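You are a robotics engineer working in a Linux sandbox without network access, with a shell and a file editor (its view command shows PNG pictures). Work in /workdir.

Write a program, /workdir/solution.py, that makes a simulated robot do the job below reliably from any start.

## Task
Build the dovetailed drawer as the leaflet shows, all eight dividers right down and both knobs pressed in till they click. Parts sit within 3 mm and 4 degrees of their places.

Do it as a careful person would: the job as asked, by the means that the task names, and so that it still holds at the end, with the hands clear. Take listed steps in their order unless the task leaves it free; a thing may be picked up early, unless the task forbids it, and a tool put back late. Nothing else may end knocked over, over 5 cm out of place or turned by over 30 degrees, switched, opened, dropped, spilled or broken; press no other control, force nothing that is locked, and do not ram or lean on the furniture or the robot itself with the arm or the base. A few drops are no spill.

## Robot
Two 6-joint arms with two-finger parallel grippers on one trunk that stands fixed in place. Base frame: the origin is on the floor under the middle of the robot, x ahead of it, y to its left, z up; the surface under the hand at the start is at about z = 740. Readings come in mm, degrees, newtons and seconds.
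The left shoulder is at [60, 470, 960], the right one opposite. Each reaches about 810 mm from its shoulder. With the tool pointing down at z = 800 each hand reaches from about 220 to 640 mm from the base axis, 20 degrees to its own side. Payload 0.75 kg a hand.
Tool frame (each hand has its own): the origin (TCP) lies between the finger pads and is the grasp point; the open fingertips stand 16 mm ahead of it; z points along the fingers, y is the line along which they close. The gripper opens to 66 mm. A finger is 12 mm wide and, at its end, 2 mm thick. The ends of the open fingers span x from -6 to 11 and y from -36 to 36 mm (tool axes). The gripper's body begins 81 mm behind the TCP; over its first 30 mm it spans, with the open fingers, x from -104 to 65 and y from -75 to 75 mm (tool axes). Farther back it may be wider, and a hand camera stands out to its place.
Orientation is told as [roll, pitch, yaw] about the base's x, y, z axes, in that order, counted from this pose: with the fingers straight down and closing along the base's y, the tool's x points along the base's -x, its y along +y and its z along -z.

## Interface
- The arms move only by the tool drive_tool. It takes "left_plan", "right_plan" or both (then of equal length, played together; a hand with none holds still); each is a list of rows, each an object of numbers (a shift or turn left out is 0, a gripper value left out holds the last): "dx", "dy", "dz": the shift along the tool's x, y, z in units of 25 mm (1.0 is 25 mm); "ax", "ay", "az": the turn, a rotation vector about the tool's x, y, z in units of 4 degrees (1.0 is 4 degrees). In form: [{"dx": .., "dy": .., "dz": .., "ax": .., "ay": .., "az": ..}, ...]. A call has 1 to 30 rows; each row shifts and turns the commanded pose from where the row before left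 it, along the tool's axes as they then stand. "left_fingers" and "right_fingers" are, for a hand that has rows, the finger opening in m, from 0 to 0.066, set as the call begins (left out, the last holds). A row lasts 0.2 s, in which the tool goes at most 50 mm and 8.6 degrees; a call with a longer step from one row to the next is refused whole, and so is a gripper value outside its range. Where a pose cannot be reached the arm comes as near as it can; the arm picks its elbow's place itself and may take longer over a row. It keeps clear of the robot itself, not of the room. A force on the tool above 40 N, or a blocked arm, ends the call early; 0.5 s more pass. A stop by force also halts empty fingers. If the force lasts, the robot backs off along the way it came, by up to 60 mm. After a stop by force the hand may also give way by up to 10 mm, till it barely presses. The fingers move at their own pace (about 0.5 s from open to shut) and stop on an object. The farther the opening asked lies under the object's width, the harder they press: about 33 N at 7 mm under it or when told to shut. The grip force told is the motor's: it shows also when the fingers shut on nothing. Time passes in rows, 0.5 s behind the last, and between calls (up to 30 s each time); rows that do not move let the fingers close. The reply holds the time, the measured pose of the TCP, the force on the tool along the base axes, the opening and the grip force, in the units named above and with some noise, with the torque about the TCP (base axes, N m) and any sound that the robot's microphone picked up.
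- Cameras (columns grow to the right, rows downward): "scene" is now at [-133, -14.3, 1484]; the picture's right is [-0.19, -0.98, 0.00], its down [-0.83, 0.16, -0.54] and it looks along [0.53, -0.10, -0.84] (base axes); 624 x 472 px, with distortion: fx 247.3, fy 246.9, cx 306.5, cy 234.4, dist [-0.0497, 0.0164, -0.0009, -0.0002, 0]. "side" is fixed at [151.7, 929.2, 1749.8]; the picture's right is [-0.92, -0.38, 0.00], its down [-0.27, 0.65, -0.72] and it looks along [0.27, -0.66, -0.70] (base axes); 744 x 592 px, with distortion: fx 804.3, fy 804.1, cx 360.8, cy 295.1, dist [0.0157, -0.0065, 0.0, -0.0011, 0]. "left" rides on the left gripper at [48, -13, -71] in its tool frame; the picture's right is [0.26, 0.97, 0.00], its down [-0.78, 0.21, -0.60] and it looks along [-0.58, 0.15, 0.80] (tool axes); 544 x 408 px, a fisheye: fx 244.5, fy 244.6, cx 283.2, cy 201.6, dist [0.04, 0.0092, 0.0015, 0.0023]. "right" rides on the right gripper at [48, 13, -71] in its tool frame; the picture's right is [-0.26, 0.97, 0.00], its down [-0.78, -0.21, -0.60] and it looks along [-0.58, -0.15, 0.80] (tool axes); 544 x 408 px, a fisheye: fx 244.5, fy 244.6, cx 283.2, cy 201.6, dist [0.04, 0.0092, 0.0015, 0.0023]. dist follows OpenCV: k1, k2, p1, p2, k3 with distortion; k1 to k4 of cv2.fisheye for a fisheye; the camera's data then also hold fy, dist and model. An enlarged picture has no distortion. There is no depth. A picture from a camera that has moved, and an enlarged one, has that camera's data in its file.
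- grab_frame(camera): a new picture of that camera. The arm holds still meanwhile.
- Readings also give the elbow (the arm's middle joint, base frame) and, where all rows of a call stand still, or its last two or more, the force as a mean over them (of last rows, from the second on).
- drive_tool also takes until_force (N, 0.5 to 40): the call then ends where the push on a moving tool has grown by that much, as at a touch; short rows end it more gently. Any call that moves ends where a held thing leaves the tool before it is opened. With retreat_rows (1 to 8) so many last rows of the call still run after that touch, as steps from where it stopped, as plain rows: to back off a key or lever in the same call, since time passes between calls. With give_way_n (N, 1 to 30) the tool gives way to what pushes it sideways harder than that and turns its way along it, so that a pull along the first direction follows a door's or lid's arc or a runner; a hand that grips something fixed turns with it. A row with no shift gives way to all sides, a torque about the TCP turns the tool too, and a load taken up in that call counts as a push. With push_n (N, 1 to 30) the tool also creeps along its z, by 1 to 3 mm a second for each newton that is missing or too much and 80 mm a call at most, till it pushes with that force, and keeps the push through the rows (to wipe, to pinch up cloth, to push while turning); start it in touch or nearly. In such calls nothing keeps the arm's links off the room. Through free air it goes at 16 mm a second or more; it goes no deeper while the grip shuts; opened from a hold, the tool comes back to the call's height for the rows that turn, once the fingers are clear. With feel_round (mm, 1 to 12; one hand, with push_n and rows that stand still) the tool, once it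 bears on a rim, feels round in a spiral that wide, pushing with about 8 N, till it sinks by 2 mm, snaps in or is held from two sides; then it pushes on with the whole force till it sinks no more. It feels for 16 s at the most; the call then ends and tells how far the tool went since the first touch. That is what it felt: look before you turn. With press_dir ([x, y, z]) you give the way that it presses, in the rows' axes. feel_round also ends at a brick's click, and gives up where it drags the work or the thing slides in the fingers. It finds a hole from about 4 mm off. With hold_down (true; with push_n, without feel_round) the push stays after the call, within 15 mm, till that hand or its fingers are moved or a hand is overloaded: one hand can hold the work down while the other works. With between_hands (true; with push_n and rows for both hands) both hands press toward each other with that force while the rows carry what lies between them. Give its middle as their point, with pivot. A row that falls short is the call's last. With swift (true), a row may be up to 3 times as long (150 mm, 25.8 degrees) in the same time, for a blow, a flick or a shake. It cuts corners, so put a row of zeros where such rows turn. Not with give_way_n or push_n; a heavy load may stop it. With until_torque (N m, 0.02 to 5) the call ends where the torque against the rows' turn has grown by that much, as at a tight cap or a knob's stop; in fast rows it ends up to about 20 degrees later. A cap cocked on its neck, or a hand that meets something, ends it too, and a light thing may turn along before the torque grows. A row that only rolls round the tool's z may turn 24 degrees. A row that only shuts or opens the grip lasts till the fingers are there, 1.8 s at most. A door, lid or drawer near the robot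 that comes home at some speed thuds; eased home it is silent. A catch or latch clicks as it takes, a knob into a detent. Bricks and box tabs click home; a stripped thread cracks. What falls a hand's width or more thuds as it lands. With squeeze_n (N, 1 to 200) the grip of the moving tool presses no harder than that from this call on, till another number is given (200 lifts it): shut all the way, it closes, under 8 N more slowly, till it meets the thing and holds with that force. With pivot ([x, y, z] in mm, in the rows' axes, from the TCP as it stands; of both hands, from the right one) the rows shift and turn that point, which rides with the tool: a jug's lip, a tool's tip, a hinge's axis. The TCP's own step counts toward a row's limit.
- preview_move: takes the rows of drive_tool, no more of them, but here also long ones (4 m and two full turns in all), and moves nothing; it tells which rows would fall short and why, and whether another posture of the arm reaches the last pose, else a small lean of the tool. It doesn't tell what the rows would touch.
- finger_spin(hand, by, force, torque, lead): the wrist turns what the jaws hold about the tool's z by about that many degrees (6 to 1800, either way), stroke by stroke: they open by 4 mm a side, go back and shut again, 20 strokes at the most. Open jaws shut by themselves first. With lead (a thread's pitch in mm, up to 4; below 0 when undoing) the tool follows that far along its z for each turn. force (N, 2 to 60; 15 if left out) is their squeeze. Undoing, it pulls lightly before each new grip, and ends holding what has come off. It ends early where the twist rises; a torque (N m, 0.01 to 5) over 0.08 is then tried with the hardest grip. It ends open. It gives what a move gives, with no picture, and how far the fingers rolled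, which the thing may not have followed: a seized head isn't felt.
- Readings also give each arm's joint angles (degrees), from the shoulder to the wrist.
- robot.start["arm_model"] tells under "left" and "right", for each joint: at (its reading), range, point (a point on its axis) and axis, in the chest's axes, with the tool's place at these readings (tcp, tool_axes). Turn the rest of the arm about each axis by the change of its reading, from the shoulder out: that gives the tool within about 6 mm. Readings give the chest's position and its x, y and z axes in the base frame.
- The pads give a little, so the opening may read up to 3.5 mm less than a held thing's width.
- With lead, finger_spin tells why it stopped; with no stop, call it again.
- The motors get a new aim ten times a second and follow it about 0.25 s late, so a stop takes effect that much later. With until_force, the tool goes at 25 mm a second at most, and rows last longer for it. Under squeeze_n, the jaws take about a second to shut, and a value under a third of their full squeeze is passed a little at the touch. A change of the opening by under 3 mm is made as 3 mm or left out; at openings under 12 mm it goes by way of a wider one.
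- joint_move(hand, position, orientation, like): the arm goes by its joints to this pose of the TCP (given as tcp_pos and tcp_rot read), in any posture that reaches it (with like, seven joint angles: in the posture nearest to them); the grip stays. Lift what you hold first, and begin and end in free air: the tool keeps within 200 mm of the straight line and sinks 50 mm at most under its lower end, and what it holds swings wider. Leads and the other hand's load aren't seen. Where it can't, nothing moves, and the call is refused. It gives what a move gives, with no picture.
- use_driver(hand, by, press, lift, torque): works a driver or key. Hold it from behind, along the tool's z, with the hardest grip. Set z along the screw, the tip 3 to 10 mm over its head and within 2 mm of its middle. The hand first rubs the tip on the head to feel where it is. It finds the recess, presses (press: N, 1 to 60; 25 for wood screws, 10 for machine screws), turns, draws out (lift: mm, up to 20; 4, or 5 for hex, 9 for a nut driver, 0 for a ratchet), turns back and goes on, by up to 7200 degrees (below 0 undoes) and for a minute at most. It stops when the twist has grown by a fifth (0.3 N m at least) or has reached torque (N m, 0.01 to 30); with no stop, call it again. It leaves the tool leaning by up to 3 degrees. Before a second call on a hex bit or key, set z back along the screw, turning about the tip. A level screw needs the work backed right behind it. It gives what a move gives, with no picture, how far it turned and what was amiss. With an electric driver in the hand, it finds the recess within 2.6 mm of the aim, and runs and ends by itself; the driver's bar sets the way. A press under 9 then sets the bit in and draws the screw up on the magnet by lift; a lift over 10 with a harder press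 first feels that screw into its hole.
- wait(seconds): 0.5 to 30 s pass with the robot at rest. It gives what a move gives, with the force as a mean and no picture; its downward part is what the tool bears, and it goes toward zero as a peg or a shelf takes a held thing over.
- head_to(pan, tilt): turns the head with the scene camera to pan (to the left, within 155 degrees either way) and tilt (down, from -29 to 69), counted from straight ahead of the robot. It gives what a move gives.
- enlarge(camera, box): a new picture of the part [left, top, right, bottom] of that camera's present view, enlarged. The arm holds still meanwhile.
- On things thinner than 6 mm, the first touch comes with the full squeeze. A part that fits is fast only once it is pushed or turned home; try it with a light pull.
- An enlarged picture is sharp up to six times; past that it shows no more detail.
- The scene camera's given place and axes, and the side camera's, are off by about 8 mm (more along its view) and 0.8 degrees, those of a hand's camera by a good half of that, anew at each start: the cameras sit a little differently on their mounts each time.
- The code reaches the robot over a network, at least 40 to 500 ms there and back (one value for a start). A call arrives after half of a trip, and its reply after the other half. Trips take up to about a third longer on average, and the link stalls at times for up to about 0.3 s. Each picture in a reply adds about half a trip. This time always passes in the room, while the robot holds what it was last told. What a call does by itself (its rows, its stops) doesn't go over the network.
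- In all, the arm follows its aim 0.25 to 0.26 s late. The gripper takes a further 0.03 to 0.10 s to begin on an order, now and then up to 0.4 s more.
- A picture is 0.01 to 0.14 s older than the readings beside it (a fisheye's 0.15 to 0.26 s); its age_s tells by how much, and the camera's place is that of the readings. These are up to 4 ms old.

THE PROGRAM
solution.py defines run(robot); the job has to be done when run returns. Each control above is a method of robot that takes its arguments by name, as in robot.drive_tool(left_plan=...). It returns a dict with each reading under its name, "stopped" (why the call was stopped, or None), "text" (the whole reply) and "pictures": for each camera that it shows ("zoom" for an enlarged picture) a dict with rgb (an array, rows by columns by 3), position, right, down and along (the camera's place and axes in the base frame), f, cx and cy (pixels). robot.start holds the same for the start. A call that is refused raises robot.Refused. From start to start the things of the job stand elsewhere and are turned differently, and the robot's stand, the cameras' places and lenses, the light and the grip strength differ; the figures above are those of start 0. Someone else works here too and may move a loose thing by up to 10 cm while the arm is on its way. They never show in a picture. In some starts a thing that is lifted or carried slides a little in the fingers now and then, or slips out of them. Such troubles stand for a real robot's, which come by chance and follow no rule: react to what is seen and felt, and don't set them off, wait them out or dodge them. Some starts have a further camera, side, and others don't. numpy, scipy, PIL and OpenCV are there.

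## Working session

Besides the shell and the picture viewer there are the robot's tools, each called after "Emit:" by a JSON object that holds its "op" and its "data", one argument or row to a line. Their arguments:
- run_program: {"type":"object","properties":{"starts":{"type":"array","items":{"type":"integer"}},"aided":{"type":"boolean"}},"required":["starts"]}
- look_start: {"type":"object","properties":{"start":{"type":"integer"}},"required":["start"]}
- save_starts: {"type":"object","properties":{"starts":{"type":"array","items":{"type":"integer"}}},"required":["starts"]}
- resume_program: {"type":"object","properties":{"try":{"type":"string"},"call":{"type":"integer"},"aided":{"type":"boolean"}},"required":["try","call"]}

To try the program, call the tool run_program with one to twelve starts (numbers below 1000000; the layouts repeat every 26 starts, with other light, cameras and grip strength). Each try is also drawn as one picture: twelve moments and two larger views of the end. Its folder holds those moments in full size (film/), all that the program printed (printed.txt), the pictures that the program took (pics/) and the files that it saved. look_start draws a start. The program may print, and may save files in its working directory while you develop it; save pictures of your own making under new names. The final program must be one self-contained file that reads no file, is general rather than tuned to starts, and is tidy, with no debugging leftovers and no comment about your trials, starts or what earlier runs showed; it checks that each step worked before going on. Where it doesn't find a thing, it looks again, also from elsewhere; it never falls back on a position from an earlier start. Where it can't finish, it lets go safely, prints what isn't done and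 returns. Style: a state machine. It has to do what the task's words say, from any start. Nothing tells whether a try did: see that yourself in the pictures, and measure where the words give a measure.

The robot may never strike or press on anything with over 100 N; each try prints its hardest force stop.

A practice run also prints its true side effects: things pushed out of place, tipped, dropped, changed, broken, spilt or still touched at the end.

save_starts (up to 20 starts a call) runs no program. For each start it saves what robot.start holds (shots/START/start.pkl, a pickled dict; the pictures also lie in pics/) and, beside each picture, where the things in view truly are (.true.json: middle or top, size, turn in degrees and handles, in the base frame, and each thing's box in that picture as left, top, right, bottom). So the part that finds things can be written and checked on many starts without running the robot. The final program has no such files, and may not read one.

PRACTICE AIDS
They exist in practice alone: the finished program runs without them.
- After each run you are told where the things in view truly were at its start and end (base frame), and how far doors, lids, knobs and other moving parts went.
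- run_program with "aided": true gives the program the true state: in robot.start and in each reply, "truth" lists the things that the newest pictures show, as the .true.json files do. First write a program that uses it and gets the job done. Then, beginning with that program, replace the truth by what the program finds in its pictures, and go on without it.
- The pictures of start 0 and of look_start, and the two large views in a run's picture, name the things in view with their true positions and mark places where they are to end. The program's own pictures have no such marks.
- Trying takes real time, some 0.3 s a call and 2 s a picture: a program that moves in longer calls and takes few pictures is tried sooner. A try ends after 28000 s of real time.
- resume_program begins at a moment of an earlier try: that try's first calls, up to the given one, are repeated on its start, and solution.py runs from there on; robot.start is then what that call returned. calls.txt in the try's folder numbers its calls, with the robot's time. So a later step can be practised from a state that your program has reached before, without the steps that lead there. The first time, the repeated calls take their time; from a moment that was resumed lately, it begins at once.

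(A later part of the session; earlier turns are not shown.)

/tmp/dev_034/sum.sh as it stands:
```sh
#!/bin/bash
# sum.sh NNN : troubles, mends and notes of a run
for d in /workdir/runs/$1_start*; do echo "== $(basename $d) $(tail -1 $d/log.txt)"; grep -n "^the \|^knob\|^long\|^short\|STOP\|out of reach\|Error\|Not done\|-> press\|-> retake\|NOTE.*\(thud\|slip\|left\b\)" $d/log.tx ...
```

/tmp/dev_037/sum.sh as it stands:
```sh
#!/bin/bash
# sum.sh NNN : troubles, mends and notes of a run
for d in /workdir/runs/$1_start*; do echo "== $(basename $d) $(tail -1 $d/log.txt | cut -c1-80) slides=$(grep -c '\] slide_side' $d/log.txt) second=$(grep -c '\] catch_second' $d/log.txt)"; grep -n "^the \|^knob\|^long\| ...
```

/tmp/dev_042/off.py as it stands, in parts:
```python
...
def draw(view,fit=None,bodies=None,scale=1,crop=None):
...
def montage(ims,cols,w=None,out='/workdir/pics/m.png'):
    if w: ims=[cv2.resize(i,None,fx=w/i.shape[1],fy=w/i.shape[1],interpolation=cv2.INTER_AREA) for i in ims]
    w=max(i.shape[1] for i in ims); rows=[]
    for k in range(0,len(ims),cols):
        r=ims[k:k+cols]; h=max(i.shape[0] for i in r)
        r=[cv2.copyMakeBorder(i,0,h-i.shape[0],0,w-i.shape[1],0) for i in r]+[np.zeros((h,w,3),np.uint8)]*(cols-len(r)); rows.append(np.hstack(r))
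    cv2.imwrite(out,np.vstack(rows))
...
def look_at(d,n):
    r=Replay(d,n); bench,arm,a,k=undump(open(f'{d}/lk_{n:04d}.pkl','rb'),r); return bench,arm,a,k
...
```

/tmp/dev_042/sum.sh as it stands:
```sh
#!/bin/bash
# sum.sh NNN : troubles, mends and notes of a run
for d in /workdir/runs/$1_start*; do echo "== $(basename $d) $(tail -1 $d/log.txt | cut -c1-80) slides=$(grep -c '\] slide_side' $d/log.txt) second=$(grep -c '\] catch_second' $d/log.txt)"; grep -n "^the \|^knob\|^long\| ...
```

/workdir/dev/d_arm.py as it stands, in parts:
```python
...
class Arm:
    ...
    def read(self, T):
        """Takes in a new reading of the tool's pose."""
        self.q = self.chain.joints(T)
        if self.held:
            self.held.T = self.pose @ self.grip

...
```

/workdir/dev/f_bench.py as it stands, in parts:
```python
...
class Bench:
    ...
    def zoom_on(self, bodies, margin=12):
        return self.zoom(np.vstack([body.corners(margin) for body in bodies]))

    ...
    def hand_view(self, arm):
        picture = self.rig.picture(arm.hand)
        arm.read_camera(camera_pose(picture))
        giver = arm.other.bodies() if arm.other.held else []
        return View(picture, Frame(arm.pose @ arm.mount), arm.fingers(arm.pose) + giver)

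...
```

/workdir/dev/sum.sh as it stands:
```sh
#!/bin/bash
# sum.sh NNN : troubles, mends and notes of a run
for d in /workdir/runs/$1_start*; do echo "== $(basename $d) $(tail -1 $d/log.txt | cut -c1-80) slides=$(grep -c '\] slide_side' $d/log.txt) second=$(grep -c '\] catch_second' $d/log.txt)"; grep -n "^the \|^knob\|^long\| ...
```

Emit:
{"op": "run_program", "data": {
  "starts": [71,76,58,61,73,67,52,53,54,55,56,57]
}}

```text
start 71: the program ran to its end; ended at 1342 s after 643 calls; force stops 0; side effects: drawer cross4 is still touched; picture: runs/043_start71/film.png
truly, at the start (base frame, mm): oak drawer bottom middle [528.0, 86.0, 745.0], turned 32.0 degrees; dovetailed side middle [561.0, 253.0, 768.0], turned -92.0 degrees; dovetailed side middle [618.0, -152.0, 768.0], turned 89.0 degrees; ash back board middle [722.0, 470.0, 768.0], turned 175.0 degrees; walnut face board middle [548.0, -367.0, 768.0], turned 178.0 degrees; long divider middle [491.0, 366.0, 767.0], turned 1.0 degrees; long divider middle [491.0, 331.0, 767.0], turned 1.0 degrees; long divider middle [492.0, 296.0, 767.0], turned 1.0 degrees; short divider middle [382.0, -106.0, 767.0], turned 6.0 degrees; short divider middle [386.0, -141.0, 767.0], turned 6.0 degrees; short divider middle [390.0, -176.0, 767.0], turned 6.0 degrees; short divider middle [394.0, -210.0, 767.0], turned 6.0 degrees; short divider middle [398.0, -245.0, 767.0], turned 6.0 degrees; turned knob middle [555.0, -244.0, 760.0], turned -90.0 degrees; turned knob middle [555.0, -304.0, 760.0], turned -90.0 degrees; narrow grooved holder middle [491.0, 331.0, 749.0], turned -89.0 degrees
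truly, at the end (base frame, mm): oak drawer bottom middle [388.0, 83.0, 745.0], turned 11.0 degrees; dovetailed side middle [507.0, 106.0, 768.0], turned -169.0 degrees; dovetailed side middle [269.0, 61.0, 768.0], turned 11.0 degrees; ash back board middle [372.0, 166.0, 768.0], turned -169.0 degrees; walnut face board middle [403.0, 0.0, 768.0], turned 11.0 degrees; long divider middle [388.0, 83.0, 770.0], turned -169.0 degrees; long divider middle [381.0, 121.0, 770.0], turned -169.0 degrees; long divider middle [396.0, 44.0, 770.0], turned 11.0 degrees; short divider middle [383.0, -106.0, 767.0], turned 6.0 degrees; short divider middle [386.0, -141.0, 767.0], turned 6.0 degrees; short divider middle [390.0, -176.0, 767.0], turned 6.0 degrees; short divider middle [394.0, -210.0, 767.0], turned 6.0 degrees; short divider middle [465.0, 102.0, 822.0], turned -79.0 degrees; turned knob middle [348.0, -27.0, 768.0], turned 11.0 degrees; turned knob middle [464.0, -5.0, 768.0], turned 11.0 degrees; narrow grooved holder middle [491.0, 331.0, 749.0], turned -89.0 degrees
END real 1630 left 5 [('the far side', 1), ('short divider 1', 5)]

start 76: the program ran to its end; ended at 727 s after 363 calls; force stops 0; side effects: none; picture: runs/043_start76/film.png
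truly, at the start (base frame, mm): oak drawer bottom middle [520.0, 141.0, 745.0], turned 42.0 degrees; dovetailed side middle [512.0, 313.0, 768.0], turned -88.0 degrees; dovetailed side middle [413.0, -54.0, 768.0], turned 81.0 degrees; ash back board middle [531.0, 576.0, 768.0], turned 178.0 degrees; walnut face board middle [645.0, -313.0, 768.0], turned 170.0 degrees; long divider middle [571.0, 455.0, 767.0], turned -20.0 degrees; long divider middle [558.0, 422.0, 767.0], turned -20.0 degrees; long divider middle [546.0, 389.0, 767.0], turned -20.0 degrees; short divider middle [414.0, -127.0, 767.0], turned -3.0 degrees; short divider middle [413.0, -162.0, 767.0], turned -3.0 degrees; short divider middle [411.0, -197.0, 767.0], turned -3.0 degrees; short divider middle [410.0, -232.0, 767.0], turned -3.0 degrees; short divider middle [408.0, -267.0, 767.0], turned -3.0 degrees; turned knob middle [642.0, -48.0, 760.0], turned -94.0 degrees; turned knob middle [638.0, -108.0, 760.0], turned -94.0 degrees; wide grooved holder middle [411.0, -197.0, 749.0], turned -93.0 degrees
truly, at the end (base frame, mm): oak drawer bottom middle [372.0, 73.0, 745.0], turned -4.0 degrees; dovetailed side middle [493.0, 65.0, 768.0], turned 176.0 degrees; dovetailed side middle [251.0, 80.0, 768.0], turned -4.0 degrees; ash back board middle [378.0, 156.0, 768.0], turned 176.0 degrees; walnut face board middle [367.0, -11.0, 768.0], turned -4.0 degrees; long divider middle [571.0, 455.0, 767.0], turned -20.0 degrees; long divider middle [558.0, 422.0, 767.0], turned -20.0 degrees; long divider middle [546.0, 389.0, 767.0], turned -20.0 degrees; short divider middle [414.0, -127.0, 767.0], turned -3.0 degrees; short divider middle [413.0, -162.0, 767.0], turned -3.0 degrees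; short divider middle [411.0, -197.0, 767.0], turned -3.0 degrees; short divider middle [410.0, -232.0, 767.0], turned -3.0 degrees; short divider middle [408.0, -267.0, 767.0], turned -3.0 degrees; turned knob middle [642.0, -48.0, 760.0], turned -94.0 degrees; turned knob middle [425.0, -32.0, 768.0], turned -4.0 degrees; knob cradle middle [639.0, -78.0, 746.0], turned -94.0 degrees
END real 783 left 9 [('the near side', 1), ('knob 2', 5)]

start 58: the program ran to its end; ended at 1516 s after 764 calls; force stops 0; side effects: none; picture: runs/043_start58/film.png
truly, at the start (base frame, mm): oak drawer bottom middle [409.0, 55.0, 745.0], turned 50.0 degrees; dovetailed side middle [484.0, 240.0, 768.0], turned -94.0 degrees; dovetailed side middle [516.0, -124.0, 768.0], turned 93.0 degrees; ash back board middle [694.0, 521.0, 768.0], turned 7.0 degrees; walnut face board middle [637.0, -390.0, 768.0], turned 166.0 degrees; long divider middle [486.0, 416.0, 767.0], turned -6.0 degrees; long divider middle [482.0, 381.0, 767.0], turned -6.0 degrees; long divider middle [478.0, 346.0, 767.0], turned -6.0 degrees; short divider middle [492.0, -169.0, 767.0], turned -3.0 degrees; short divider middle [490.0, -204.0, 767.0], turned -3.0 degrees; short divider middle [488.0, -239.0, 767.0], turned -3.0 degrees; short divider middle [486.0, -274.0, 767.0], turned -3.0 degrees; short divider middle [484.0, -309.0, 767.0], turned -3.0 degrees; turned knob middle [716.0, -212.0, 760.0], turned -51.0 degrees; turned knob middle [753.0, -259.0, 760.0], turned -51.0 degrees; narrow grooved holder middle [482.0, 381.0, 749.0], turned -96.0 degrees
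truly, at the end (base frame, mm): oak drawer bottom middle [372.0, 17.0, 745.0], turned -1.0 degrees; dovetailed side middle [493.0, 16.0, 768.0], turned 179.0 degrees; dovetailed side middle [251.0, 18.0, 768.0], turned -1.0 degrees; ash back board middle [372.0, 101.0, 768.0], turned 179.0 degrees; walnut face board middle [371.0, -68.0, 768.0], turned -1.0 degrees; long divider middle [371.0, -22.0, 770.0], turned 179.0 degrees; long divider middle [372.0, 56.0, 770.0], turned 179.0 degrees; long divider middle [372.0, 17.0, 770.0], turned 179.0 degrees; short divider middle [332.0, 17.0, 770.0], turned 90.0 degrees; short divider middle [372.0, 17.0, 770.0], turned -90.0 degrees; short divider middle [293.0, 17.0, 770.0], turned 90.0 degrees; short divider middle [411.0, 16.0, 770.0], turned 90.0 degrees; short divider middle [451.0, 16.0, 770.0], turned 90.0 degrees; turned knob middle [430.0, -85.0, 768.0], turned -1.0 degrees; turned knob middle [312.0, -84.0, 768.0], turned -1.0 degrees; narrow grooved holder middle [482.0, 381.0, 749.0], turned -96.0 degrees
END real 1740 left 0 [('long divider 2', 1), ('the face', 1)]

start 61: the program ran to its end; ended at 1476 s after 767 calls; force stops 0; side effects: none; picture: runs/043_start61/film.png
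truly, at the start (base frame, mm): oak drawer bottom middle [464.0, 120.0, 745.0], turned 4.0 degrees; dovetailed side middle [675.0, 236.0, 768.0], turned -92.0 degrees; dovetailed side middle [576.0, -61.0, 768.0], turned 117.0 degrees; ash back board middle [608.0, 461.0, 768.0], turned 5.0 degrees; walnut face board middle [514.0, -389.0, 768.0], turned -177.0 degrees; long divider middle [477.0, 382.0, 767.0], turned -6.0 degrees; long divider middle [473.0, 347.0, 767.0], turned -6.0 degrees; long divider middle [470.0, 312.0, 767.0], turned -6.0 degrees; short divider middle [520.0, -160.0, 767.0], turned -1.0 degrees; short divider middle [520.0, -195.0, 767.0], turned -1.0 degrees; short divider middle [519.0, -230.0, 767.0], turned -1.0 degrees; short divider middle [518.0, -265.0, 767.0], turned -1.0 degrees; short divider middle [517.0, -300.0, 767.0], turned -1.0 degrees; turned knob middle [690.0, -257.0, 760.0], turned -86.0 degrees; turned knob middle [694.0, -316.0, 760.0], turned -86.0 degrees; narrow grooved holder middle [473.0, 347.0, 749.0], turned -96.0 degrees
truly, at the end (base frame, mm): oak drawer bottom middle [372.0, 19.0, 745.0], turned 2.0 degrees; dovetailed side middle [251.0, 15.0, 768.0], turned 2.0 degrees; dovetailed side middle [493.0, 24.0, 768.0], turned -178.0 degrees; ash back board middle [369.0, 103.0, 768.0], turned -178.0 degrees; walnut face board middle [375.0, -65.0, 768.0], turned 2.0 degrees; long divider middle [373.0, -20.0, 770.0], turned -178.0 degrees; long divider middle [371.0, 19.0, 770.0], turned -178.0 degrees; long divider middle [370.0, 58.0, 770.0], turned -178.0 degrees; short divider middle [332.0, 18.0, 770.0], turned 92.0 degrees; short divider middle [293.0, 16.0, 770.0], turned 92.0 degrees; short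 divider middle [372.0, 19.0, 770.0], turned 92.0 degrees; short divider middle [411.0, 21.0, 770.0], turned 92.0 degrees; short divider middle [450.0, 22.0, 770.0], turned 92.0 degrees; turned knob middle [317.0, -83.0, 768.0], turned 2.0 degrees; turned knob middle [435.0, -79.0, 768.0], turned 2.0 degrees; narrow grooved holder middle [473.0, 347.0, 749.0], turned -96.0 degrees
END real 1744 left 0 [('short divider 4', 1), ('short divider 1', 2)]

start 73: the program ran to its end; ended at 412 s after 252 calls; force stops 0; side effects: drawer side0 is still touched; picture: runs/043_start73/film.png
truly, at the start (base frame, mm): oak drawer bottom middle [600.0, 69.0, 745.0], turned -59.0 degrees; dovetailed side middle [569.0, 248.0, 768.0], turned -93.0 degrees; dovetailed side middle [575.0, -112.0, 768.0], turned 89.0 degrees; ash back board middle [468.0, 484.0, 768.0], turned -9.0 degrees; walnut face board middle [458.0, -342.0, 768.0], turned 180.0 degrees; long divider middle [590.0, 377.0, 767.0], turned -3.0 degrees; long divider middle [588.0, 342.0, 767.0], turned -3.0 degrees; long divider middle [586.0, 307.0, 767.0], turned -3.0 degrees; short divider middle [516.0, -154.0, 767.0], turned -1.0 degrees; short divider middle [515.0, -189.0, 767.0], turned -1.0 degrees; short divider middle [515.0, -224.0, 767.0], turned -1.0 degrees; short divider middle [514.0, -259.0, 767.0], turned -1.0 degrees; short divider middle [514.0, -294.0, 767.0], turned -1.0 degrees; turned knob middle [728.0, -217.0, 760.0], turned -90.0 degrees; turned knob middle [728.0, -277.0, 760.0], turned -90.0 degrees; narrow grooved holder middle [588.0, 342.0, 749.0], turned -93.0 degrees
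truly, at the end (base frame, mm): oak drawer bottom middle [347.0, 71.0, 745.0], turned -15.0 degrees; dovetailed side middle [407.0, 5.0, 927.0], turned 89.0 degrees; dovetailed side middle [464.0, 39.0, 768.0], turned 165.0 degrees; ash back board middle [468.0, 484.0, 768.0], turned -9.0 degrees; walnut face board middle [458.0, -342.0, 768.0], turned 180.0 degrees; long divider middle [590.0, 377.0, 767.0], turned -3.0 degrees; long divider middle [588.0, 342.0, 767.0], turned -3.0 degrees; long divider middle [586.0, 307.0, 767.0], turned -3.0 degrees; short divider middle [516.0, -154.0, 767.0], turned -1.0 degrees; short divider middle [515.0, -189.0, 767.0], turned -1.0 degrees; short divider middle [515.0, -224.0, 767.0], turned -1.0 degrees; short divider middle [514.0, -259.0, 767.0], turned -1.0 degrees; short divider middle [514.0, -294.0, 767.0], turned -1.0 degrees; turned knob middle [728.0, -217.0, 760.0], turned -90.0 degrees; turned knob middle [728.0, -277.0, 760.0], turned -90.0 degrees; wide grooved holder middle [515.0, -224.0, 749.0], turned -91.0 degrees
END real 487 left 13 [('the near side', 5)]

start 67: the program ran to its end; ended at 1323 s after 703 calls; force stops 0; side effects: none; picture: runs/043_start67/film.png
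truly, at the start (base frame, mm): oak drawer bottom middle [494.0, 62.0, 745.0], turned 18.0 degrees; dovetailed side middle [455.0, 226.0, 768.0], turned -109.0 degrees; dovetailed side middle [532.0, -95.0, 768.0], turned 102.0 degrees; ash back board middle [432.0, 498.0, 768.0], turned -170.0 degrees; walnut face board middle [584.0, -402.0, 768.0], turned -162.0 degrees; long divider middle [501.0, 384.0, 767.0], turned -12.0 degrees; long divider middle [494.0, 350.0, 767.0], turned -12.0 degrees; long divider middle [487.0, 316.0, 767.0], turned -12.0 degrees; short divider middle [477.0, -162.0, 767.0], turned -3.0 degrees; short divider middle [475.0, -197.0, 767.0], turned -3.0 degrees; short divider middle [473.0, -232.0, 767.0], turned -3.0 degrees; short divider middle [471.0, -267.0, 767.0], turned -3.0 degrees; short divider middle [470.0, -302.0, 767.0], turned -3.0 degrees; turned knob middle [685.0, -212.0, 760.0], turned -69.0 degrees; turned knob middle [707.0, -268.0, 760.0], turned -69.0 degrees; narrow grooved holder middle [494.0, 350.0, 749.0], turned -102.0 degrees
truly, at the end (base frame, mm): oak drawer bottom middle [381.0, 29.0, 745.0], turned 4.0 degrees; dovetailed side middle [502.0, 37.0, 768.0], turned -176.0 degrees; dovetailed side middle [260.0, 21.0, 768.0], turned 4.0 degrees; ash back board middle [375.0, 114.0, 768.0], turned -176.0 degrees; walnut face board middle [386.0, -55.0, 768.0], turned 4.0 degrees; long divider middle [383.0, -10.0, 770.0], turned -176.0 degrees; long divider middle [378.0, 68.0, 770.0], turned -176.0 degrees; long divider middle [380.0, 29.0, 770.0], turned -176.0 degrees; short divider middle [302.0, 23.0, 770.0], turned 94.0 degrees; short divider middle [341.0, 26.0, 770.0], turned 94.0 degrees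; short divider middle [380.0, 29.0, 770.0], turned -86.0 degrees; short divider middle [420.0, 31.0, 770.0], turned -86.0 degrees; short divider middle [459.0, 34.0, 770.0], turned 94.0 degrees; turned knob middle [446.0, -68.0, 768.0], turned 4.0 degrees; turned knob middle [329.0, -76.0, 768.0], turned 4.0 degrees; narrow grooved holder middle [494.0, 350.0, 749.0], turned -102.0 degrees
END real 1710 left 0 [('short divider 1', 1)]

start 52: the program ran to its end; ended at 1447 s after 740 calls; force stops 0; side effects: none; picture: runs/043_start52/film.png
truly, at the start (base frame, mm): oak drawer bottom middle [594.0, -27.0, 745.0], turned -17.0 degrees; dovetailed side middle [572.0, 128.0, 768.0], turned -108.0 degrees; dovetailed side middle [576.0, -176.0, 768.0], turned 85.0 degrees; ash back board middle [518.0, 373.0, 768.0], turned -25.0 degrees; walnut face board middle [606.0, -478.0, 768.0], turned -169.0 degrees; long divider middle [526.0, 263.0, 767.0], turned 0.0 degrees; long divider middle [526.0, 228.0, 767.0], turned 0.0 degrees; long divider middle [525.0, 193.0, 767.0], turned 0.0 degrees; short divider middle [563.0, -266.0, 767.0], turned -2.0 degrees; short divider middle [562.0, -301.0, 767.0], turned -2.0 degrees; short divider middle [561.0, -336.0, 767.0], turned -2.0 degrees; short divider middle [560.0, -371.0, 767.0], turned -2.0 degrees; short divider middle [559.0, -406.0, 767.0], turned -2.0 degrees; turned knob middle [714.0, -283.0, 760.0], turned -72.0 degrees; turned knob middle [732.0, -340.0, 760.0], turned -72.0 degrees; narrow grooved holder middle [526.0, 228.0, 749.0], turned -90.0 degrees
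truly, at the end (base frame, mm): oak drawer bottom middle [376.0, -10.0, 745.0], turned 0.0 degrees; dovetailed side middle [255.0, -10.0, 768.0], turned 0.0 degrees; dovetailed side middle [498.0, -9.0, 768.0], turned -180.0 degrees; ash back board middle [376.0, 74.0, 768.0], turned -180.0 degrees; walnut face board middle [377.0, -94.0, 768.0], turned 0.0 degrees; long divider middle [376.0, -10.0, 770.0], turned -180.0 degrees; long divider middle [376.0, 29.0, 770.0], turned -180.0 degrees; long divider middle [376.0, -49.0, 770.0], turned 0.0 degrees; short divider middle [298.0, -10.0, 770.0], turned 91.0 degrees; short divider middle [337.0, -10.0, 770.0], turned -90.0 degrees; short divider middle [376.0, -10.0, 770.0], turned -90.0 degrees; short divider middle [416.0, -10.0, 770.0], turned 90.0 degrees; short divider middle [455.0, -10.0, 770.0], turned 90.0 degrees; turned knob middle [436.0, -110.0, 768.0], turned 0.0 degrees; turned knob middle [318.0, -111.0, 768.0], turned 0.0 degrees; wide grooved holder middle [561.0, -336.0, 749.0], turned -92.0 degrees
END real 1703 left 0 [('the back', 1)]

start 53: the program ran to its end; ended at 407 s after 199 calls; force stops 0; side effects: drawer back is still touched; picture: runs/043_start53/film.png
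truly, at the start (base frame, mm): oak drawer bottom middle [398.0, -32.0, 745.0], turned 52.0 degrees; dovetailed side middle [460.0, 146.0, 768.0], turned -95.0 degrees; dovetailed side middle [543.0, -220.0, 768.0], turned 90.0 degrees; ash back board middle [581.0, 349.0, 768.0], turned -174.0 degrees; walnut face board middle [472.0, -500.0, 768.0], turned -164.0 degrees; long divider middle [478.0, 278.0, 767.0], turned 6.0 degrees; long divider middle [482.0, 243.0, 767.0], turned 6.0 degrees; long divider middle [486.0, 208.0, 767.0], turned 6.0 degrees; short divider middle [483.0, -272.0, 767.0], turned -5.0 degrees; short divider middle [481.0, -307.0, 767.0], turned -5.0 degrees; short divider middle [478.0, -341.0, 767.0], turned -5.0 degrees; short divider middle [475.0, -376.0, 767.0], turned -5.0 degrees; short divider middle [472.0, -411.0, 767.0], turned -5.0 degrees; turned knob middle [623.0, -334.0, 760.0], turned -88.0 degrees; turned knob middle [625.0, -394.0, 760.0], turned -88.0 degrees; wide grooved holder middle [478.0, -341.0, 749.0], turned -95.0 degrees
truly, at the end (base frame, mm): oak drawer bottom middle [367.0, -12.0, 745.0], turned 1.0 degrees; dovetailed side middle [246.0, -14.0, 768.0], turned 1.0 degrees; dovetailed side middle [488.0, -10.0, 768.0], turned -179.0 degrees; ash back board middle [422.0, 1.0, 924.0], turned 180.0 degrees; walnut face board middle [472.0, -500.0, 768.0], turned -164.0 degrees; long divider middle [478.0, 278.0, 767.0], turned 6.0 degrees; long divider middle [482.0, 243.0, 767.0], turned 6.0 degrees; long divider middle [486.0, 208.0, 767.0], turned 6.0 degrees; short divider middle [483.0, -272.0, 767.0], turned -5.0 degrees; short divider middle [481.0, -307.0, 767.0], turned -5.0 degrees;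 short divider middle [478.0, -341.0, 767.0], turned -5.0 degrees; short divider middle [475.0, -376.0, 767.0], turned -5.0 degrees; short divider middle [472.0, -411.0, 767.0], turned -5.0 degrees; turned knob middle [623.0, -334.0, 760.0], turned -88.0 degrees; turned knob middle [625.0, -394.0, 760.0], turned -88.0 degrees; narrow grooved holder middle [482.0, 243.0, 749.0], turned -84.0 degrees
END real 489 left 12 [('the back', 5)]

start 54: the program ran to its end; ended at 1316 s after 740 calls; force stops 1, the hardest at 40 N; side effects: none; picture: runs/043_start54/film.png
truly, at the start (base frame, mm): oak drawer bottom middle [516.0, -18.0, 745.0], turned -25.0 degrees; dovetailed side middle [486.0, 143.0, 768.0], turned -85.0 degrees; dovetailed side middle [556.0, -177.0, 768.0], turned 102.0 degrees; ash back board middle [538.0, 375.0, 768.0], turned -2.0 degrees; walnut face board middle [524.0, -502.0, 768.0], turned 172.0 degrees; long divider middle [447.0, 299.0, 767.0], turned -8.0 degrees; long divider middle [442.0, 265.0, 767.0], turned -8.0 degrees; long divider middle [437.0, 230.0, 767.0], turned -8.0 degrees; short divider middle [484.0, -269.0, 767.0], turned 12.0 degrees; short divider middle [492.0, -303.0, 767.0], turned 12.0 degrees; short divider middle [499.0, -338.0, 767.0], turned 12.0 degrees; short divider middle [506.0, -372.0, 767.0], turned 12.0 degrees; short divider middle [513.0, -406.0, 767.0], turned 12.0 degrees; turned knob middle [770.0, -309.0, 760.0], turned -88.0 degrees; turned knob middle [772.0, -369.0, 760.0], turned -88.0 degrees; narrow grooved holder middle [442.0, 265.0, 749.0], turned -98.0 degrees
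truly, at the end (base frame, mm): oak drawer bottom middle [368.0, -6.0, 745.0], turned -7.0 degrees; dovetailed side middle [247.0, 9.0, 768.0], turned -7.0 degrees; dovetailed side middle [488.0, -21.0, 768.0], turned 173.0 degrees; ash back board middle [377.0, 77.0, 768.0], turned 173.0 degrees; walnut face board middle [357.0, -90.0, 768.0], turned -7.0 degrees; long divider middle [367.0, -6.0, 770.0], turned 173.0 degrees; long divider middle [372.0, 32.0, 770.0], turned -7.0 degrees; long divider middle [362.0, -45.0, 770.0], turned -7.0 degrees; short divider middle [445.0, -16.0, 770.0], turned 83.0 degrees; short divider middle [289.0, 4.0, 770.0], turned -97.0 degrees; short divider middle [328.0, -1.0, 770.0], turned -97.0 degrees; short divider middle [406.0, -11.0, 770.0], turned -97.0 degrees; short divider middle [367.0, -6.0, 770.0], turned -97.0 degrees; turned knob middle [296.0, -99.0, 768.0], turned -7.0 degrees; turned knob middle [413.0, -113.0, 768.0], turned -7.0 degrees; wide grooved holder middle [499.0, -337.0, 749.0], turned -78.0 degrees
END real 1614 left 0 [('the near side', 1), ('long divider 1', 4)]

start 55: the program ran to its end; ended at 1410 s after 725 calls; force stops 0; side effects: none; picture: runs/043_start55/film.png
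truly, at the start (base frame, mm): oak drawer bottom middle [451.0, 14.0, 745.0], turned 51.0 degrees; dovetailed side middle [591.0, 219.0, 768.0], turned -86.0 degrees; dovetailed side middle [472.0, -167.0, 768.0], turned 93.0 degrees; ash back board middle [581.0, 496.0, 768.0], turned 128.0 degrees; walnut face board middle [500.0, -448.0, 768.0], turned -174.0 degrees; long divider middle [585.0, 339.0, 767.0], turned 2.0 degrees; long divider middle [586.0, 305.0, 767.0], turned 2.0 degrees; long divider middle [588.0, 270.0, 767.0], turned 2.0 degrees; short divider middle [447.0, -229.0, 767.0], turned 2.0 degrees; short divider middle [448.0, -264.0, 767.0], turned 2.0 degrees; short divider middle [449.0, -299.0, 767.0], turned 2.0 degrees; short divider middle [450.0, -334.0, 767.0], turned 2.0 degrees; short divider middle [451.0, -369.0, 767.0], turned 2.0 degrees; turned knob middle [581.0, -278.0, 760.0], turned -91.0 degrees; turned knob middle [580.0, -338.0, 760.0], turned -91.0 degrees; wide grooved holder middle [449.0, -299.0, 749.0], turned -88.0 degrees
truly, at the end (base frame, mm): oak drawer bottom middle [364.0, -8.0, 745.0], turned -1.0 degrees; dovetailed side middle [243.0, -6.0, 768.0], turned -1.0 degrees; dovetailed side middle [485.0, -10.0, 768.0], turned 179.0 degrees; ash back board middle [365.0, 76.0, 768.0], turned 179.0 degrees; walnut face board middle [363.0, -93.0, 768.0], turned -1.0 degrees; long divider middle [364.0, 31.0, 770.0], turned 179.0 degrees; long divider middle [364.0, -8.0, 770.0], turned -1.0 degrees; long divider middle [364.0, -47.0, 770.0], turned -1.0 degrees; short divider middle [285.0, -6.0, 770.0], turned -90.0 degrees; short divider middle [324.0, -7.0, 770.0], turned -90.0 degrees; short divider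 middle [364.0, -8.0, 770.0], turned -91.0 degrees; short divider middle [403.0, -9.0, 770.0], turned -91.0 degrees; short divider middle [442.0, -10.0, 770.0], turned 89.0 degrees; turned knob middle [422.0, -111.0, 768.0], turned -1.0 degrees; turned knob middle [304.0, -108.0, 768.0], turned -1.0 degrees; wide grooved holder middle [449.0, -300.0, 749.0], turned -88.0 degrees
END real 1671 left 0 [('long divider 1', 1), ('knob 1', 1)]

start 56: the program ran to its end; ended at 1661 s after 881 calls; force stops 0; side effects: none; picture: runs/043_start56/film.png
truly, at the start (base frame, mm): oak drawer bottom middle [408.0, -9.0, 745.0], turned 180.0 degrees; dovetailed side middle [427.0, 128.0, 768.0], turned -89.0 degrees; dovetailed side middle [403.0, -183.0, 768.0], turned 92.0 degrees; ash back board middle [605.0, 465.0, 768.0], turned -49.0 degrees; walnut face board middle [639.0, -476.0, 768.0], turned -168.0 degrees; long divider middle [555.0, 281.0, 767.0], turned -8.0 degrees; long divider middle [550.0, 247.0, 767.0], turned -8.0 degrees; long divider middle [545.0, 212.0, 767.0], turned -8.0 degrees; short divider middle [456.0, -262.0, 767.0], turned -1.0 degrees; short divider middle [455.0, -297.0, 767.0], turned -1.0 degrees; short divider middle [454.0, -332.0, 767.0], turned -1.0 degrees; short divider middle [453.0, -367.0, 767.0], turned -1.0 degrees; short divider middle [452.0, -402.0, 767.0], turned -1.0 degrees; turned knob middle [592.0, -275.0, 760.0], turned -75.0 degrees; turned knob middle [608.0, -333.0, 760.0], turned -75.0 degrees; narrow grooved holder middle [550.0, 247.0, 749.0], turned -98.0 degrees
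truly, at the end (base frame, mm): oak drawer bottom middle [375.0, -3.0, 745.0], turned -178.0 degrees; dovetailed side middle [254.0, -8.0, 768.0], turned 2.0 degrees; dovetailed side middle [496.0, 2.0, 768.0], turned -178.0 degrees; ash back board middle [371.0, 80.0, 768.0], turned -178.0 degrees; walnut face board middle [379.0, -87.0, 768.0], turned 2.0 degrees; long divider middle [374.0, -4.0, 770.0], turned -178.0 degrees; long divider middle [373.0, 35.0, 770.0], turned -178.0 degrees; long divider middle [376.0, -43.0, 770.0], turned 2.0 degrees; short divider middle [414.0, -2.0, 770.0], turned -88.0 degrees; short divider middle [335.0, -5.0, 770.0], turned 92.0 degrees; short divider middle [453.0, 0.0, 770.0], turned 92.0 degrees; short divider middle [296.0, -7.0, 770.0], turned -87.0 degrees; short divider middle [375.0, -3.0, 770.0], turned -88.0 degrees; turned knob middle [320.0, -106.0, 768.0], turned 2.0 degrees; turned knob middle [438.0, -102.0, 768.0], turned 2.0 degrees; wide grooved holder middle [454.0, -331.0, 749.0], turned -92.0 degrees
END real 1983 left 0 [('short divider 5', 2), ('short divider 3', 1), ('short divider 1', 1), ('long divider 2', 1), ('long divider 1', 1)]

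start 57: the program ran to its end; ended at 1500 s after 751 calls; force stops 0; side effects: none; picture: runs/043_start57/film.png
truly, at the start (base frame, mm): oak drawer bottom middle [477.0, -13.0, 745.0], turned 100.0 degrees; dovetailed side middle [471.0, 149.0, 768.0], turned -93.0 degrees; dovetailed side middle [563.0, -174.0, 768.0], turned 85.0 degrees; ash back board middle [601.0, 362.0, 768.0], turned 6.0 degrees; walnut face board middle [537.0, -479.0, 768.0], turned -177.0 degrees; long divider middle [487.0, 296.0, 767.0], turned 4.0 degrees; long divider middle [489.0, 262.0, 767.0], turned 4.0 degrees; long divider middle [491.0, 227.0, 767.0], turned 4.0 degrees; short divider middle [367.0, -265.0, 767.0], turned 8.0 degrees; short divider middle [372.0, -299.0, 767.0], turned 8.0 degrees; short divider middle [376.0, -334.0, 767.0], turned 8.0 degrees; short divider middle [381.0, -369.0, 767.0], turned 8.0 degrees; short divider middle [386.0, -403.0, 767.0], turned 8.0 degrees; turned knob middle [520.0, -246.0, 760.0], turned -84.0 degrees; turned knob middle [526.0, -306.0, 760.0], turned -84.0 degrees; narrow grooved holder middle [489.0, 262.0, 749.0], turned -86.0 degrees
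truly, at the end (base frame, mm): oak drawer bottom middle [387.0, -23.0, 745.0], turned 172.0 degrees; dovetailed side middle [267.0, -6.0, 768.0], turned -8.0 degrees; dovetailed side middle [508.0, -38.0, 768.0], turned 173.0 degrees; ash back board middle [398.0, 60.0, 768.0], turned 172.0 degrees; walnut face board middle [377.0, -106.0, 768.0], turned -8.0 degrees; long divider middle [388.0, -23.0, 770.0], turned 172.0 degrees; long divider middle [392.0, 16.0, 770.0], turned 172.0 degrees; long divider middle [383.0, -62.0, 770.0], turned -8.0 degrees; short divider middle [465.0, -33.0, 770.0], turned 83.0 degrees; short divider middle [426.0, -28.0, 770.0], turned -97.0 degrees; short divider middle [387.0, -23.0, 770.0], turned -97.0 degrees; short divider middle [348.0, -18.0, 770.0], turned -97.0 degrees; short divider middle [309.0, -12.0, 770.0], turned -97.0 degrees; turned knob middle [433.0, -130.0, 768.0], turned -8.0 degrees; turned knob middle [316.0, -115.0, 768.0], turned -8.0 degrees; wide grooved holder middle [376.0, -334.0, 749.0], turned -82.0 degrees
END real 1773 left 0 [('the face', 1)]
```

```bash
cd /workdir; dev/sum.sh 043 150 12 | grep -v FAILED
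```

```text
== 043_start52 END real 1703 slides=1 second=3
156:the back: it stands on the tails
749:checked the back [-0.4 -1.7  1.3  0.0  0.6  0.0] [ 2.6 -0.0]  -> press_down
== 043_start53 END real 489 slides=0 second=0
120:the back: the left arm was stopped: stopped in row 9 (left hand): the held thing left the tool; the commanded pose is now the measured one
148:the back: the back is not where it should be (support 0.17)
161:the back: the back is not where it should be (support 0.18)
176:the back: the back is not where it should be (support 0.21)
189:the back: the back is not where it should be (support 0.21)
== 043_start54 END real 1614 slides=0 second=0
70:the near side: the left arm was stopped: stopped in row 6 (left hand): the held thing left the tool; the commanded pose is now the measured one
316:long divider 1: one end stands on the rim
351:long divider 1: it sticks on the way down
359:long divider 1: the left arm was stopped: stopped in row 3 (left hand): the force on the tool passed its limit at 40 N (the readings are from afte
365:long divider 1: the left arm was stopped: stopped in row 6 (left hand): the arm was blocked; the commanded pose is now the measured one
== 043_start55 END real 1671 slides=0 second=0
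213:knob 1: the peg has missed the hole
330:long divider 1: one end stands on the rim
== 043_start56 END real 1983 slides=1 second=1
334:long divider 1: one end stands on the rim
391:long divider 2: the left arm was stopped: stopped in row 6 (left hand): the held thing left the tool; the commanded pose is now the measured one
534:short divider 1: the short is not where it should be (support 0.30)
662:short divider 3: one end stands on the rim
789:short divider 5: one end stands on the rim
824:short divider 5: one end stands on the rim
== 043_start57 END real 1773 slides=1 second=0
176:the face: the right arm was stopped: stopped in row 6 (right hand): the held thing left the tool; the commanded pose is now the measured one
== 043_start58 END real 1740 slides=1 second=1
193:the face: the right arm was stopped: stopped in row 10 (right hand): the held thing left the tool; the commanded pose is now the measured one
408:long divider 2: one end stands on the rim
== 043_start61 END real 1744 slides=0 second=0
440:short divider 1: it is not down
472:short divider 1: it is not down
645:short divider 4: one end stands on the rim
792:checked the back [-0.6 -1.5  1.2  0.0  0.6 -0.1] [ 2.4 -0.0]  -> press_down
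== 043_start67 END real 1710 slides=0 second=0
443:short divider 1: it is not down
== 043_start71 END real 1630 slides=2 second=0
3:the far side: no back is to be seen
536:short divider 1: it sticks on the way down
575:short divider 1: it sticks on the way down
594:short divider 1: its end does not find the groove
614:short divider 1: its end does not find the groove
651:short divider 1: its end does not find the groove
== 043_start73 END real 487 slides=0 second=0
150:the near side: the left arm was stopped: stopped in row 6 (left hand): the held thing left the tool; the commanded pose is now the measured one
181:the near side: the side is not where it should be (support 0.20)
190:the near side: the side is not where it should be (support 0.29)
206:the near side: the side is not where it should be (support 0.20)
222:the near side: the side is not where it should be (support 0.18)
== 043_start76 END real 783 slides=0 second=0
86:the near side: the right arm was stopped: stopped in row 10 (right hand): the held thing left the tool; the commanded pose is now the measured one
263:knob 2: the fingers have missed it
279:knob 2: the fingers have missed it
299:knob 2: the fingers have missed it
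320:knob 2: the fingers have missed it
340:knob 2: the fingers have missed it
```

```bash
cd /workdir; sed -n 112,165p runs/043_start53/log.txt | cut -c1-190; ls runs/043_start53 | grep -v "^lk\|^ck" | tail -12
```

```text
  look 126 corr [-0.2 -1.8 -0.1  0.6 -0.1 -0.0] sup 0.70 0.79 part 0.80/760 pl 0.76 foc 0.76  3s
[128] take the back t=238 real=276
  move 129 l 2 miss [-0.7  1.5  1.7  0.1 -0.2  0.2] F [ 4.0 -2.0  5.0] w 38.0 
  look 129 corr [-0.4  0.2 -0.4 -0.5 -0.1 -0.0] sup 0.76 part 0.77/403 pl 0.75 foc 0.60  2s
  move 131 l 10 miss [ 0.6 -0.2  0.5 -0.0 -0.2  0.1] F [ 2.0 -1.0  4.0] w 38.0 
   STOP 133 stopped in row 9 (left hand): the held thing left the tool; the commanded pose is now the measured one
   NOTE 133 stopped in row 9 (left hand) the held thing left the tool; the commanded pose is now the measured one
  move 133 l 9 miss [ 1.2 -0.8 -4.2  0.1 -0.2 -0.3] F [ 1.0  0.0 -0.0] w 0.0  off [-222.7 -272.4   76.5   -0.2    0.5    3.9]
the back: the left arm was stopped: stopped in row 9 (left hand): the held thing left the tool; the commanded pose is now the measured one
[133] recover the back t=247 real=284
  move 134 l 1 miss [ 4.0 -3.8 12.0 -0.1 -1.4 -0.0] F [ 0.0  0.0 -5.0] w 0.0 
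[135] survey the back t=249 real=285
  move 137 l 44 miss [ 0.6 -0.2 -0.2  0.0 -0.2  0.0] F [ 2.0  1.0 -4.0] w 0.0 
[140] choose the back t=259 real=303
[140] search the back t=259 real=303
  move 142 l 13 miss [ 1.3 -0.6  0.7  0.2 -0.1 -0.2] F [-11.0   2.0  -1.0] w 66.0 
  look 142 corr [-0.5  0.4  0.8 -0.3  0.1  0.0] sup 0.77 part 0.00/0 pl 0.60 foc 0.60  3s
[143] choose the back t=275 real=323
[143] reach the back t=275 real=324
  grasp left tilt 0 at 20 open 66/66 cost 42.2 drop 0 top False
  move 144 l 9 miss [ 0.7 -1.6 -0.4 -0.0 -0.1  0.1] F [-15.0   3.0   1.0] w 66.0 
  look 145 corr [ 0.0  0.3 -0.3 -0.0  0.1  0.1] sup 0.82 0.77 part 0.86/719 pl 0.68 foc 0.68  4s
[147] take the back t=284 real=332
  move 148 l 5 miss [ 0.2 -0.7  1.6  0.1 -0.1 -0.2] F [ 5.0 -1.0  4.0] w 66.0 
  look 148 corr [-0.3  0.3  0.3 -0.0  0.1 -0.0] sup 0.82 part 0.90/361 pl 0.71 foc 0.60  2s
  move 150 l 10 miss [ 0.7  0.4 -0.1  0.0 -0.2  0.2] F [ 4.0 -1.0  4.0] w 66.0 
  move 152 l 8 miss [-2.4  1.9 -1.9 -0.1  0.5  0.1] F [-3.0  0.0 -8.0] w 55.8  off [-209.5 -337.7   86.7  -90.0   -2.6    2.3]
  look 152 corr [-0.2  0.5 -0.1  0.1  0.1  0.0] sup 0.77 part 0.78/397 pl 0.62 foc 0.60 grip [10.3  0.1  0.4 -0.1  0.5  0.3]  off [-199.0 -337.7   86.2  -90.1   -2.8    1.5] 2s
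[153] bring the back t=293 real=344
[153] hand_over the back t=293 real=344
  move 154 l 22 miss [-0.9  0.5 -4.0  0.4  0.3 -0.0] F [-10.0  11.0  -0.0] w 55.8  off [-37.4  50.7 166.3 -45.4   0.1  -1.1]
  look 154 corr [ 0.1  0.1 -0.2  0.0 -0.0  0.0] sup 0.59 part 0.54/400 pl 0.52 foc 0.60 grip [10.4 -0.0  0.1  0.0 -0.3 -0.1]  off [-28.0  50.6 166.0 -45.4   0.2  -0.8] 2s
[155] reach the back t=299 real=351
  grasp right tilt -20 at 20 open 30/38 cost 8.4 drop 0 top True
  move 157 r 45 miss [ 0.4 -0.9 -3.1 -0.1  0.4 -0.2] F [-8.0 -8.0 -0.0] w 30.0 
  look 158 FAILED the back is not where it should be (support 0.17)
the back: the back is not where it should be (support 0.17)
[160] recover the back t=311 real=366
  move 161 r 7 miss [ 1.0 -1.0  0.4 -0.2  0.1 -0.3] F [ 7.0  9.0 -1.0] w 30.0 
  move 162 r 1 miss [ 0.4 -1.1 -0.2 -0.2  0.0  0.2] F [ 0.0  3.0 -6.0] w 30.0 
  move 165 r 44 miss [ 0.0  0.2  1.0 -0.0  0.1  0.2] F [-8.0  3.0 -5.0] w 30.0 
[165] bring the back t=326 real=382
[165] hand_over the back t=326 real=382
  move 166 l 5 miss [-0.8 -0.1 -2.0  0.0 -0.1  0.3] F [-10.0  10.0  -1.0] w 55.8  off [-38.4  51.6 168.2 -45.0   0.4  -0.7]
  look 166 corr [-0.3  0.1 -0.1  0.0  0.1  0.0] sup 0.56 part 0.51/398 pl 0.46 foc 0.60 grip [ 0.4 -0.0  0.1  0.0 -0.1 -0.0]  off [-37.2  51.5 168.1 -45.0   0.2  -0.6] 2s
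[167] reach the back t=328 real=385
  grasp right tilt -20 at 20 open 30/38 cost 8.5 drop 0 top True
  move 169 r 45 miss [ 0.5  0.5  0.6 -0.3  0.0 -0.1] F [-8.0 -8.0 -2.0] w 30.0 
  look 170 FAILED the back is not where it should be (support 0.18)
the back: the back is not where it should be (support 0.18)
[172] recover the back t=340 real=402
  move 173 r 7 miss [ 0.2  0.8 -1.5 -0.2  0.1  0.2] F [ 7.0 10.0 -1.0] w 30.0 
  move 174 r 1 miss [ 0.5 -0.0  0.6  0.2 -0.1  0.2] F [-5.0 -4.0  1.0] w 30.0 
  move 177 r 45 miss [ 0.6 -0.4  0.8 -0.2 -0.2 -0.1] F [-6.0  2.0 -3.0] w 30.0 
L_0166.jpg
L_0182.jpg
L_0193.jpg
calls.txt
film
film.png
groups.txt
log.txt
moves.txt
pics
printed.txt
solution.py
```

```bash
cd /workdir; sed -n 143,192p runs/043_start73/log.txt | cut -c1-190
```

```text
[188] take the near side t=278 real=309
  move 189 l 2 miss [-1.1  0.0  1.9 -0.1  0.1  0.0] F [ 4.0 -2.0  5.0] w 33.9 
  look 189 corr [ 0.2  0.5 -0.1  0.1  0.1  0.0] sup 0.69 part 0.63/355 pl 0.56 foc 0.60  1s
  move 191 l 10 miss [-0.3 -0.6  0.2 -0.1  0.3  0.1] F [-0.0  0.0  4.0] w 33.9 
   STOP 193 stopped in row 6 (left hand): the held thing left the tool; the commanded pose is now the measured one
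   NOTE 193 stopped in row 6 (left hand) the held thing left the tool; the commanded pose is now the measured one
  move 193 l 9 miss [ -0.3  -0.5 -35.1   0.0  -0.1   0.1] F [-2.0  0.0 -1.0] w 0.0  off [-227.8  289.8   44.9   -0.1    0.2  -78.0]
the near side: the left arm was stopped: stopped in row 6 (left hand): the held thing left the tool; the commanded pose is now the measured one
[193] recover the near side t=287 real=316
  move 194 l 1 miss [ 4.5 -1.5 14.2 -0.6 -1.5  0.0] F [-2.0  0.0 -6.0] w 0.0 
[195] survey the near side t=289 real=318
  move 196 l 23 miss [ 0.2 -0.5 -0.7 -0.1 -0.3 -0.3] F [ 0.0 -1.0 -8.0] w 0.0 
[199] choose the near side t=294 real=336
[199] search the near side t=294 real=336
  move 201 l 17 miss [ 0.3  0.2  1.4 -0.2  0.1  0.0] F [-11.0   5.0  -1.0] w 66.0 
  look 201 corr [ 0.3  0.1  0.6  0.0 -0.0 -0.0] sup 0.57 part 0.00/0 pl 0.60 foc 0.60  2s
[202] choose the near side t=311 real=354
[202] reach the near side t=311 real=355
  grasp left tilt -10 at 20 open 63/66 cost 76.6 drop 0 top False
  move 203 l 11 miss [ 0.4 -0.9 -0.2 -0.2 -0.1 -0.1] F [-13.0   9.0   0.0] w 63.0 
  look 204 corr [ 0.4  0.4 -0.1  0.0  0.2 -0.0] sup 0.63 0.75 part 0.72/548 pl 0.60 foc 0.60  3s
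[206] take the near side t=320 real=362
  move 207 l 6 miss [-0.1 -0.9  1.7 -0.5  0.2  0.1] F [ 4.0 -3.0  3.0] w 63.0 
  look 207 corr [ 0.1  0.1  0.1 -0.1 -0.1 -0.0] sup 0.65 part 0.61/342 pl 0.55 foc 0.60  2s
  move 209 l 10 miss [ 0.8 -0.5  1.3 -0.1 -0.2  0.2] F [-12.0   7.0   5.0] w 63.0 
  move 211 l 9 miss [-0.0 -0.0 -2.2  0.0  0.1  0.1] F [ 1.0 -1.0 -8.0] w 55.2  off [-278.8  283.3  109.5  -91.1   76.9  -47.5]
  look 211 corr [-0.0  0.3  0.3 -0.0  0.1 -0.1] sup 0.53 part 0.50/355 pl 0.39 foc 0.60 grip [ 1.8  0.1  3.6  0.1  0.1 -0.1]  off [-280.6  282.0  106.1  -91.2   76.7  -47.7] 2s
[212] bring the near side t=330 real=374
[212] hand_over the near side t=330 real=374
  move 213 l 18 miss [ 0.2  1.0 -1.0  0.3 -0.1 -0.1] F [-7.0  8.0  2.0] w 55.2  off [ 28.6 192.7 169.3 -38.4  29.8 -71.1]
  look 213 corr [ 0.2  0.1  0.3  0.0  0.1  0.0] sup 0.61 part 0.58/349 pl 0.32 foc 0.60 grip [-0.5 -0.0 -0.2  0.1  2.3  0.5]  off [ 28.7 192.9 169.4 -38.9  29.5 -73.5] 2s
[214] reach the near side t=335 real=381
  grasp right tilt -10 at -20 open 26/22 cost 13.3 drop 0 top True
  move 215 r 23 miss [-0.7  0.9 -2.5  0.3  0.6 -0.3] F [-8.0 -8.0  0.0] w 26.1 
  look 216 corr [-0.5 -1.0 -0.0 -0.1  0.2 -0.0] sup 0.61 0.71 part 0.52/677 pl 0.51 foc 0.51  4s
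[218] take the near side t=342 real=390
  move 219 r 4 miss [ 0.2 -1.1  0.5  0.0 -0.0 -0.0] F [-8.0 -8.0 -0.0] w 26.1 
  look 219 FAILED the side is not where it should be (support 0.20)
the near side: the side is not where it should be (support 0.20)
[220] recover the near side t=345 real=393
  move 221 r 7 miss [-0.5  0.8 -2.9 -0.1  0.3 -0.1] F [ 9.0  9.0 -2.0] w 26.1 
  move 222 r 1 miss [-0.7  0.1 -1.6 -0.1  0.1 -0.1] F [-5.0 -4.0 -0.0] w 26.1 
  move 224 r 22 miss [-0.7 -0.2  1.3 -0.1 -0.2 -0.1] F [-7.0  3.0 -5.0] w 26.1 
[224] bring the near side t=355 real=402
[224] hand_over the near side t=355 real=402
  move 225 l 5 miss [ 0.6  0.4 -4.7  0.3  0.4 -0.1] F [  9.0 -10.0  -4.0] w 55.2  off [ 29.1 193.2 165.4 -38.7  29.3 -71.2]
  look 225 FAILED the side is not where it should be (support 0.29)
the near side: the side is not where it should be (support 0.29)
[226] recover the near side t=356 real=405
  move 227 l 1 miss [-0.3  0.5 -1.0  0.2 -0.0  0.0] F [-1.0  0.0  2.0] w 55.2  off [ 28.2 192.4 164.7 -38.9  29.4 -71.2]
```

```bash
cd /workdir; cat > /tmp/v1.py <<'E'
exec(open('/workdir/dev/off.py').read())
def show(d,n):
    bench,arm,a,k=look_at(d,n); views=[bench.hand_view(arm)]
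    if a and a[0]: views.append(bench.zoom_on(a[0]))
    return [draw(v,bodies=bench.bodies) for v in views]
if __name__=='__main__':
    ims=[cv2.imread('runs/043_start53/L_0152.jpg'),cv2.imread('runs/043_start53/L_0154.jpg')]+show('runs/043_start53',158)+[cv2.imread('runs/043_start73/L_0213.jpg')]+show('runs/043_start73',219)
    montage(ims,3,520)
E
python /tmp/v1.py
```

```text
(no output)
```

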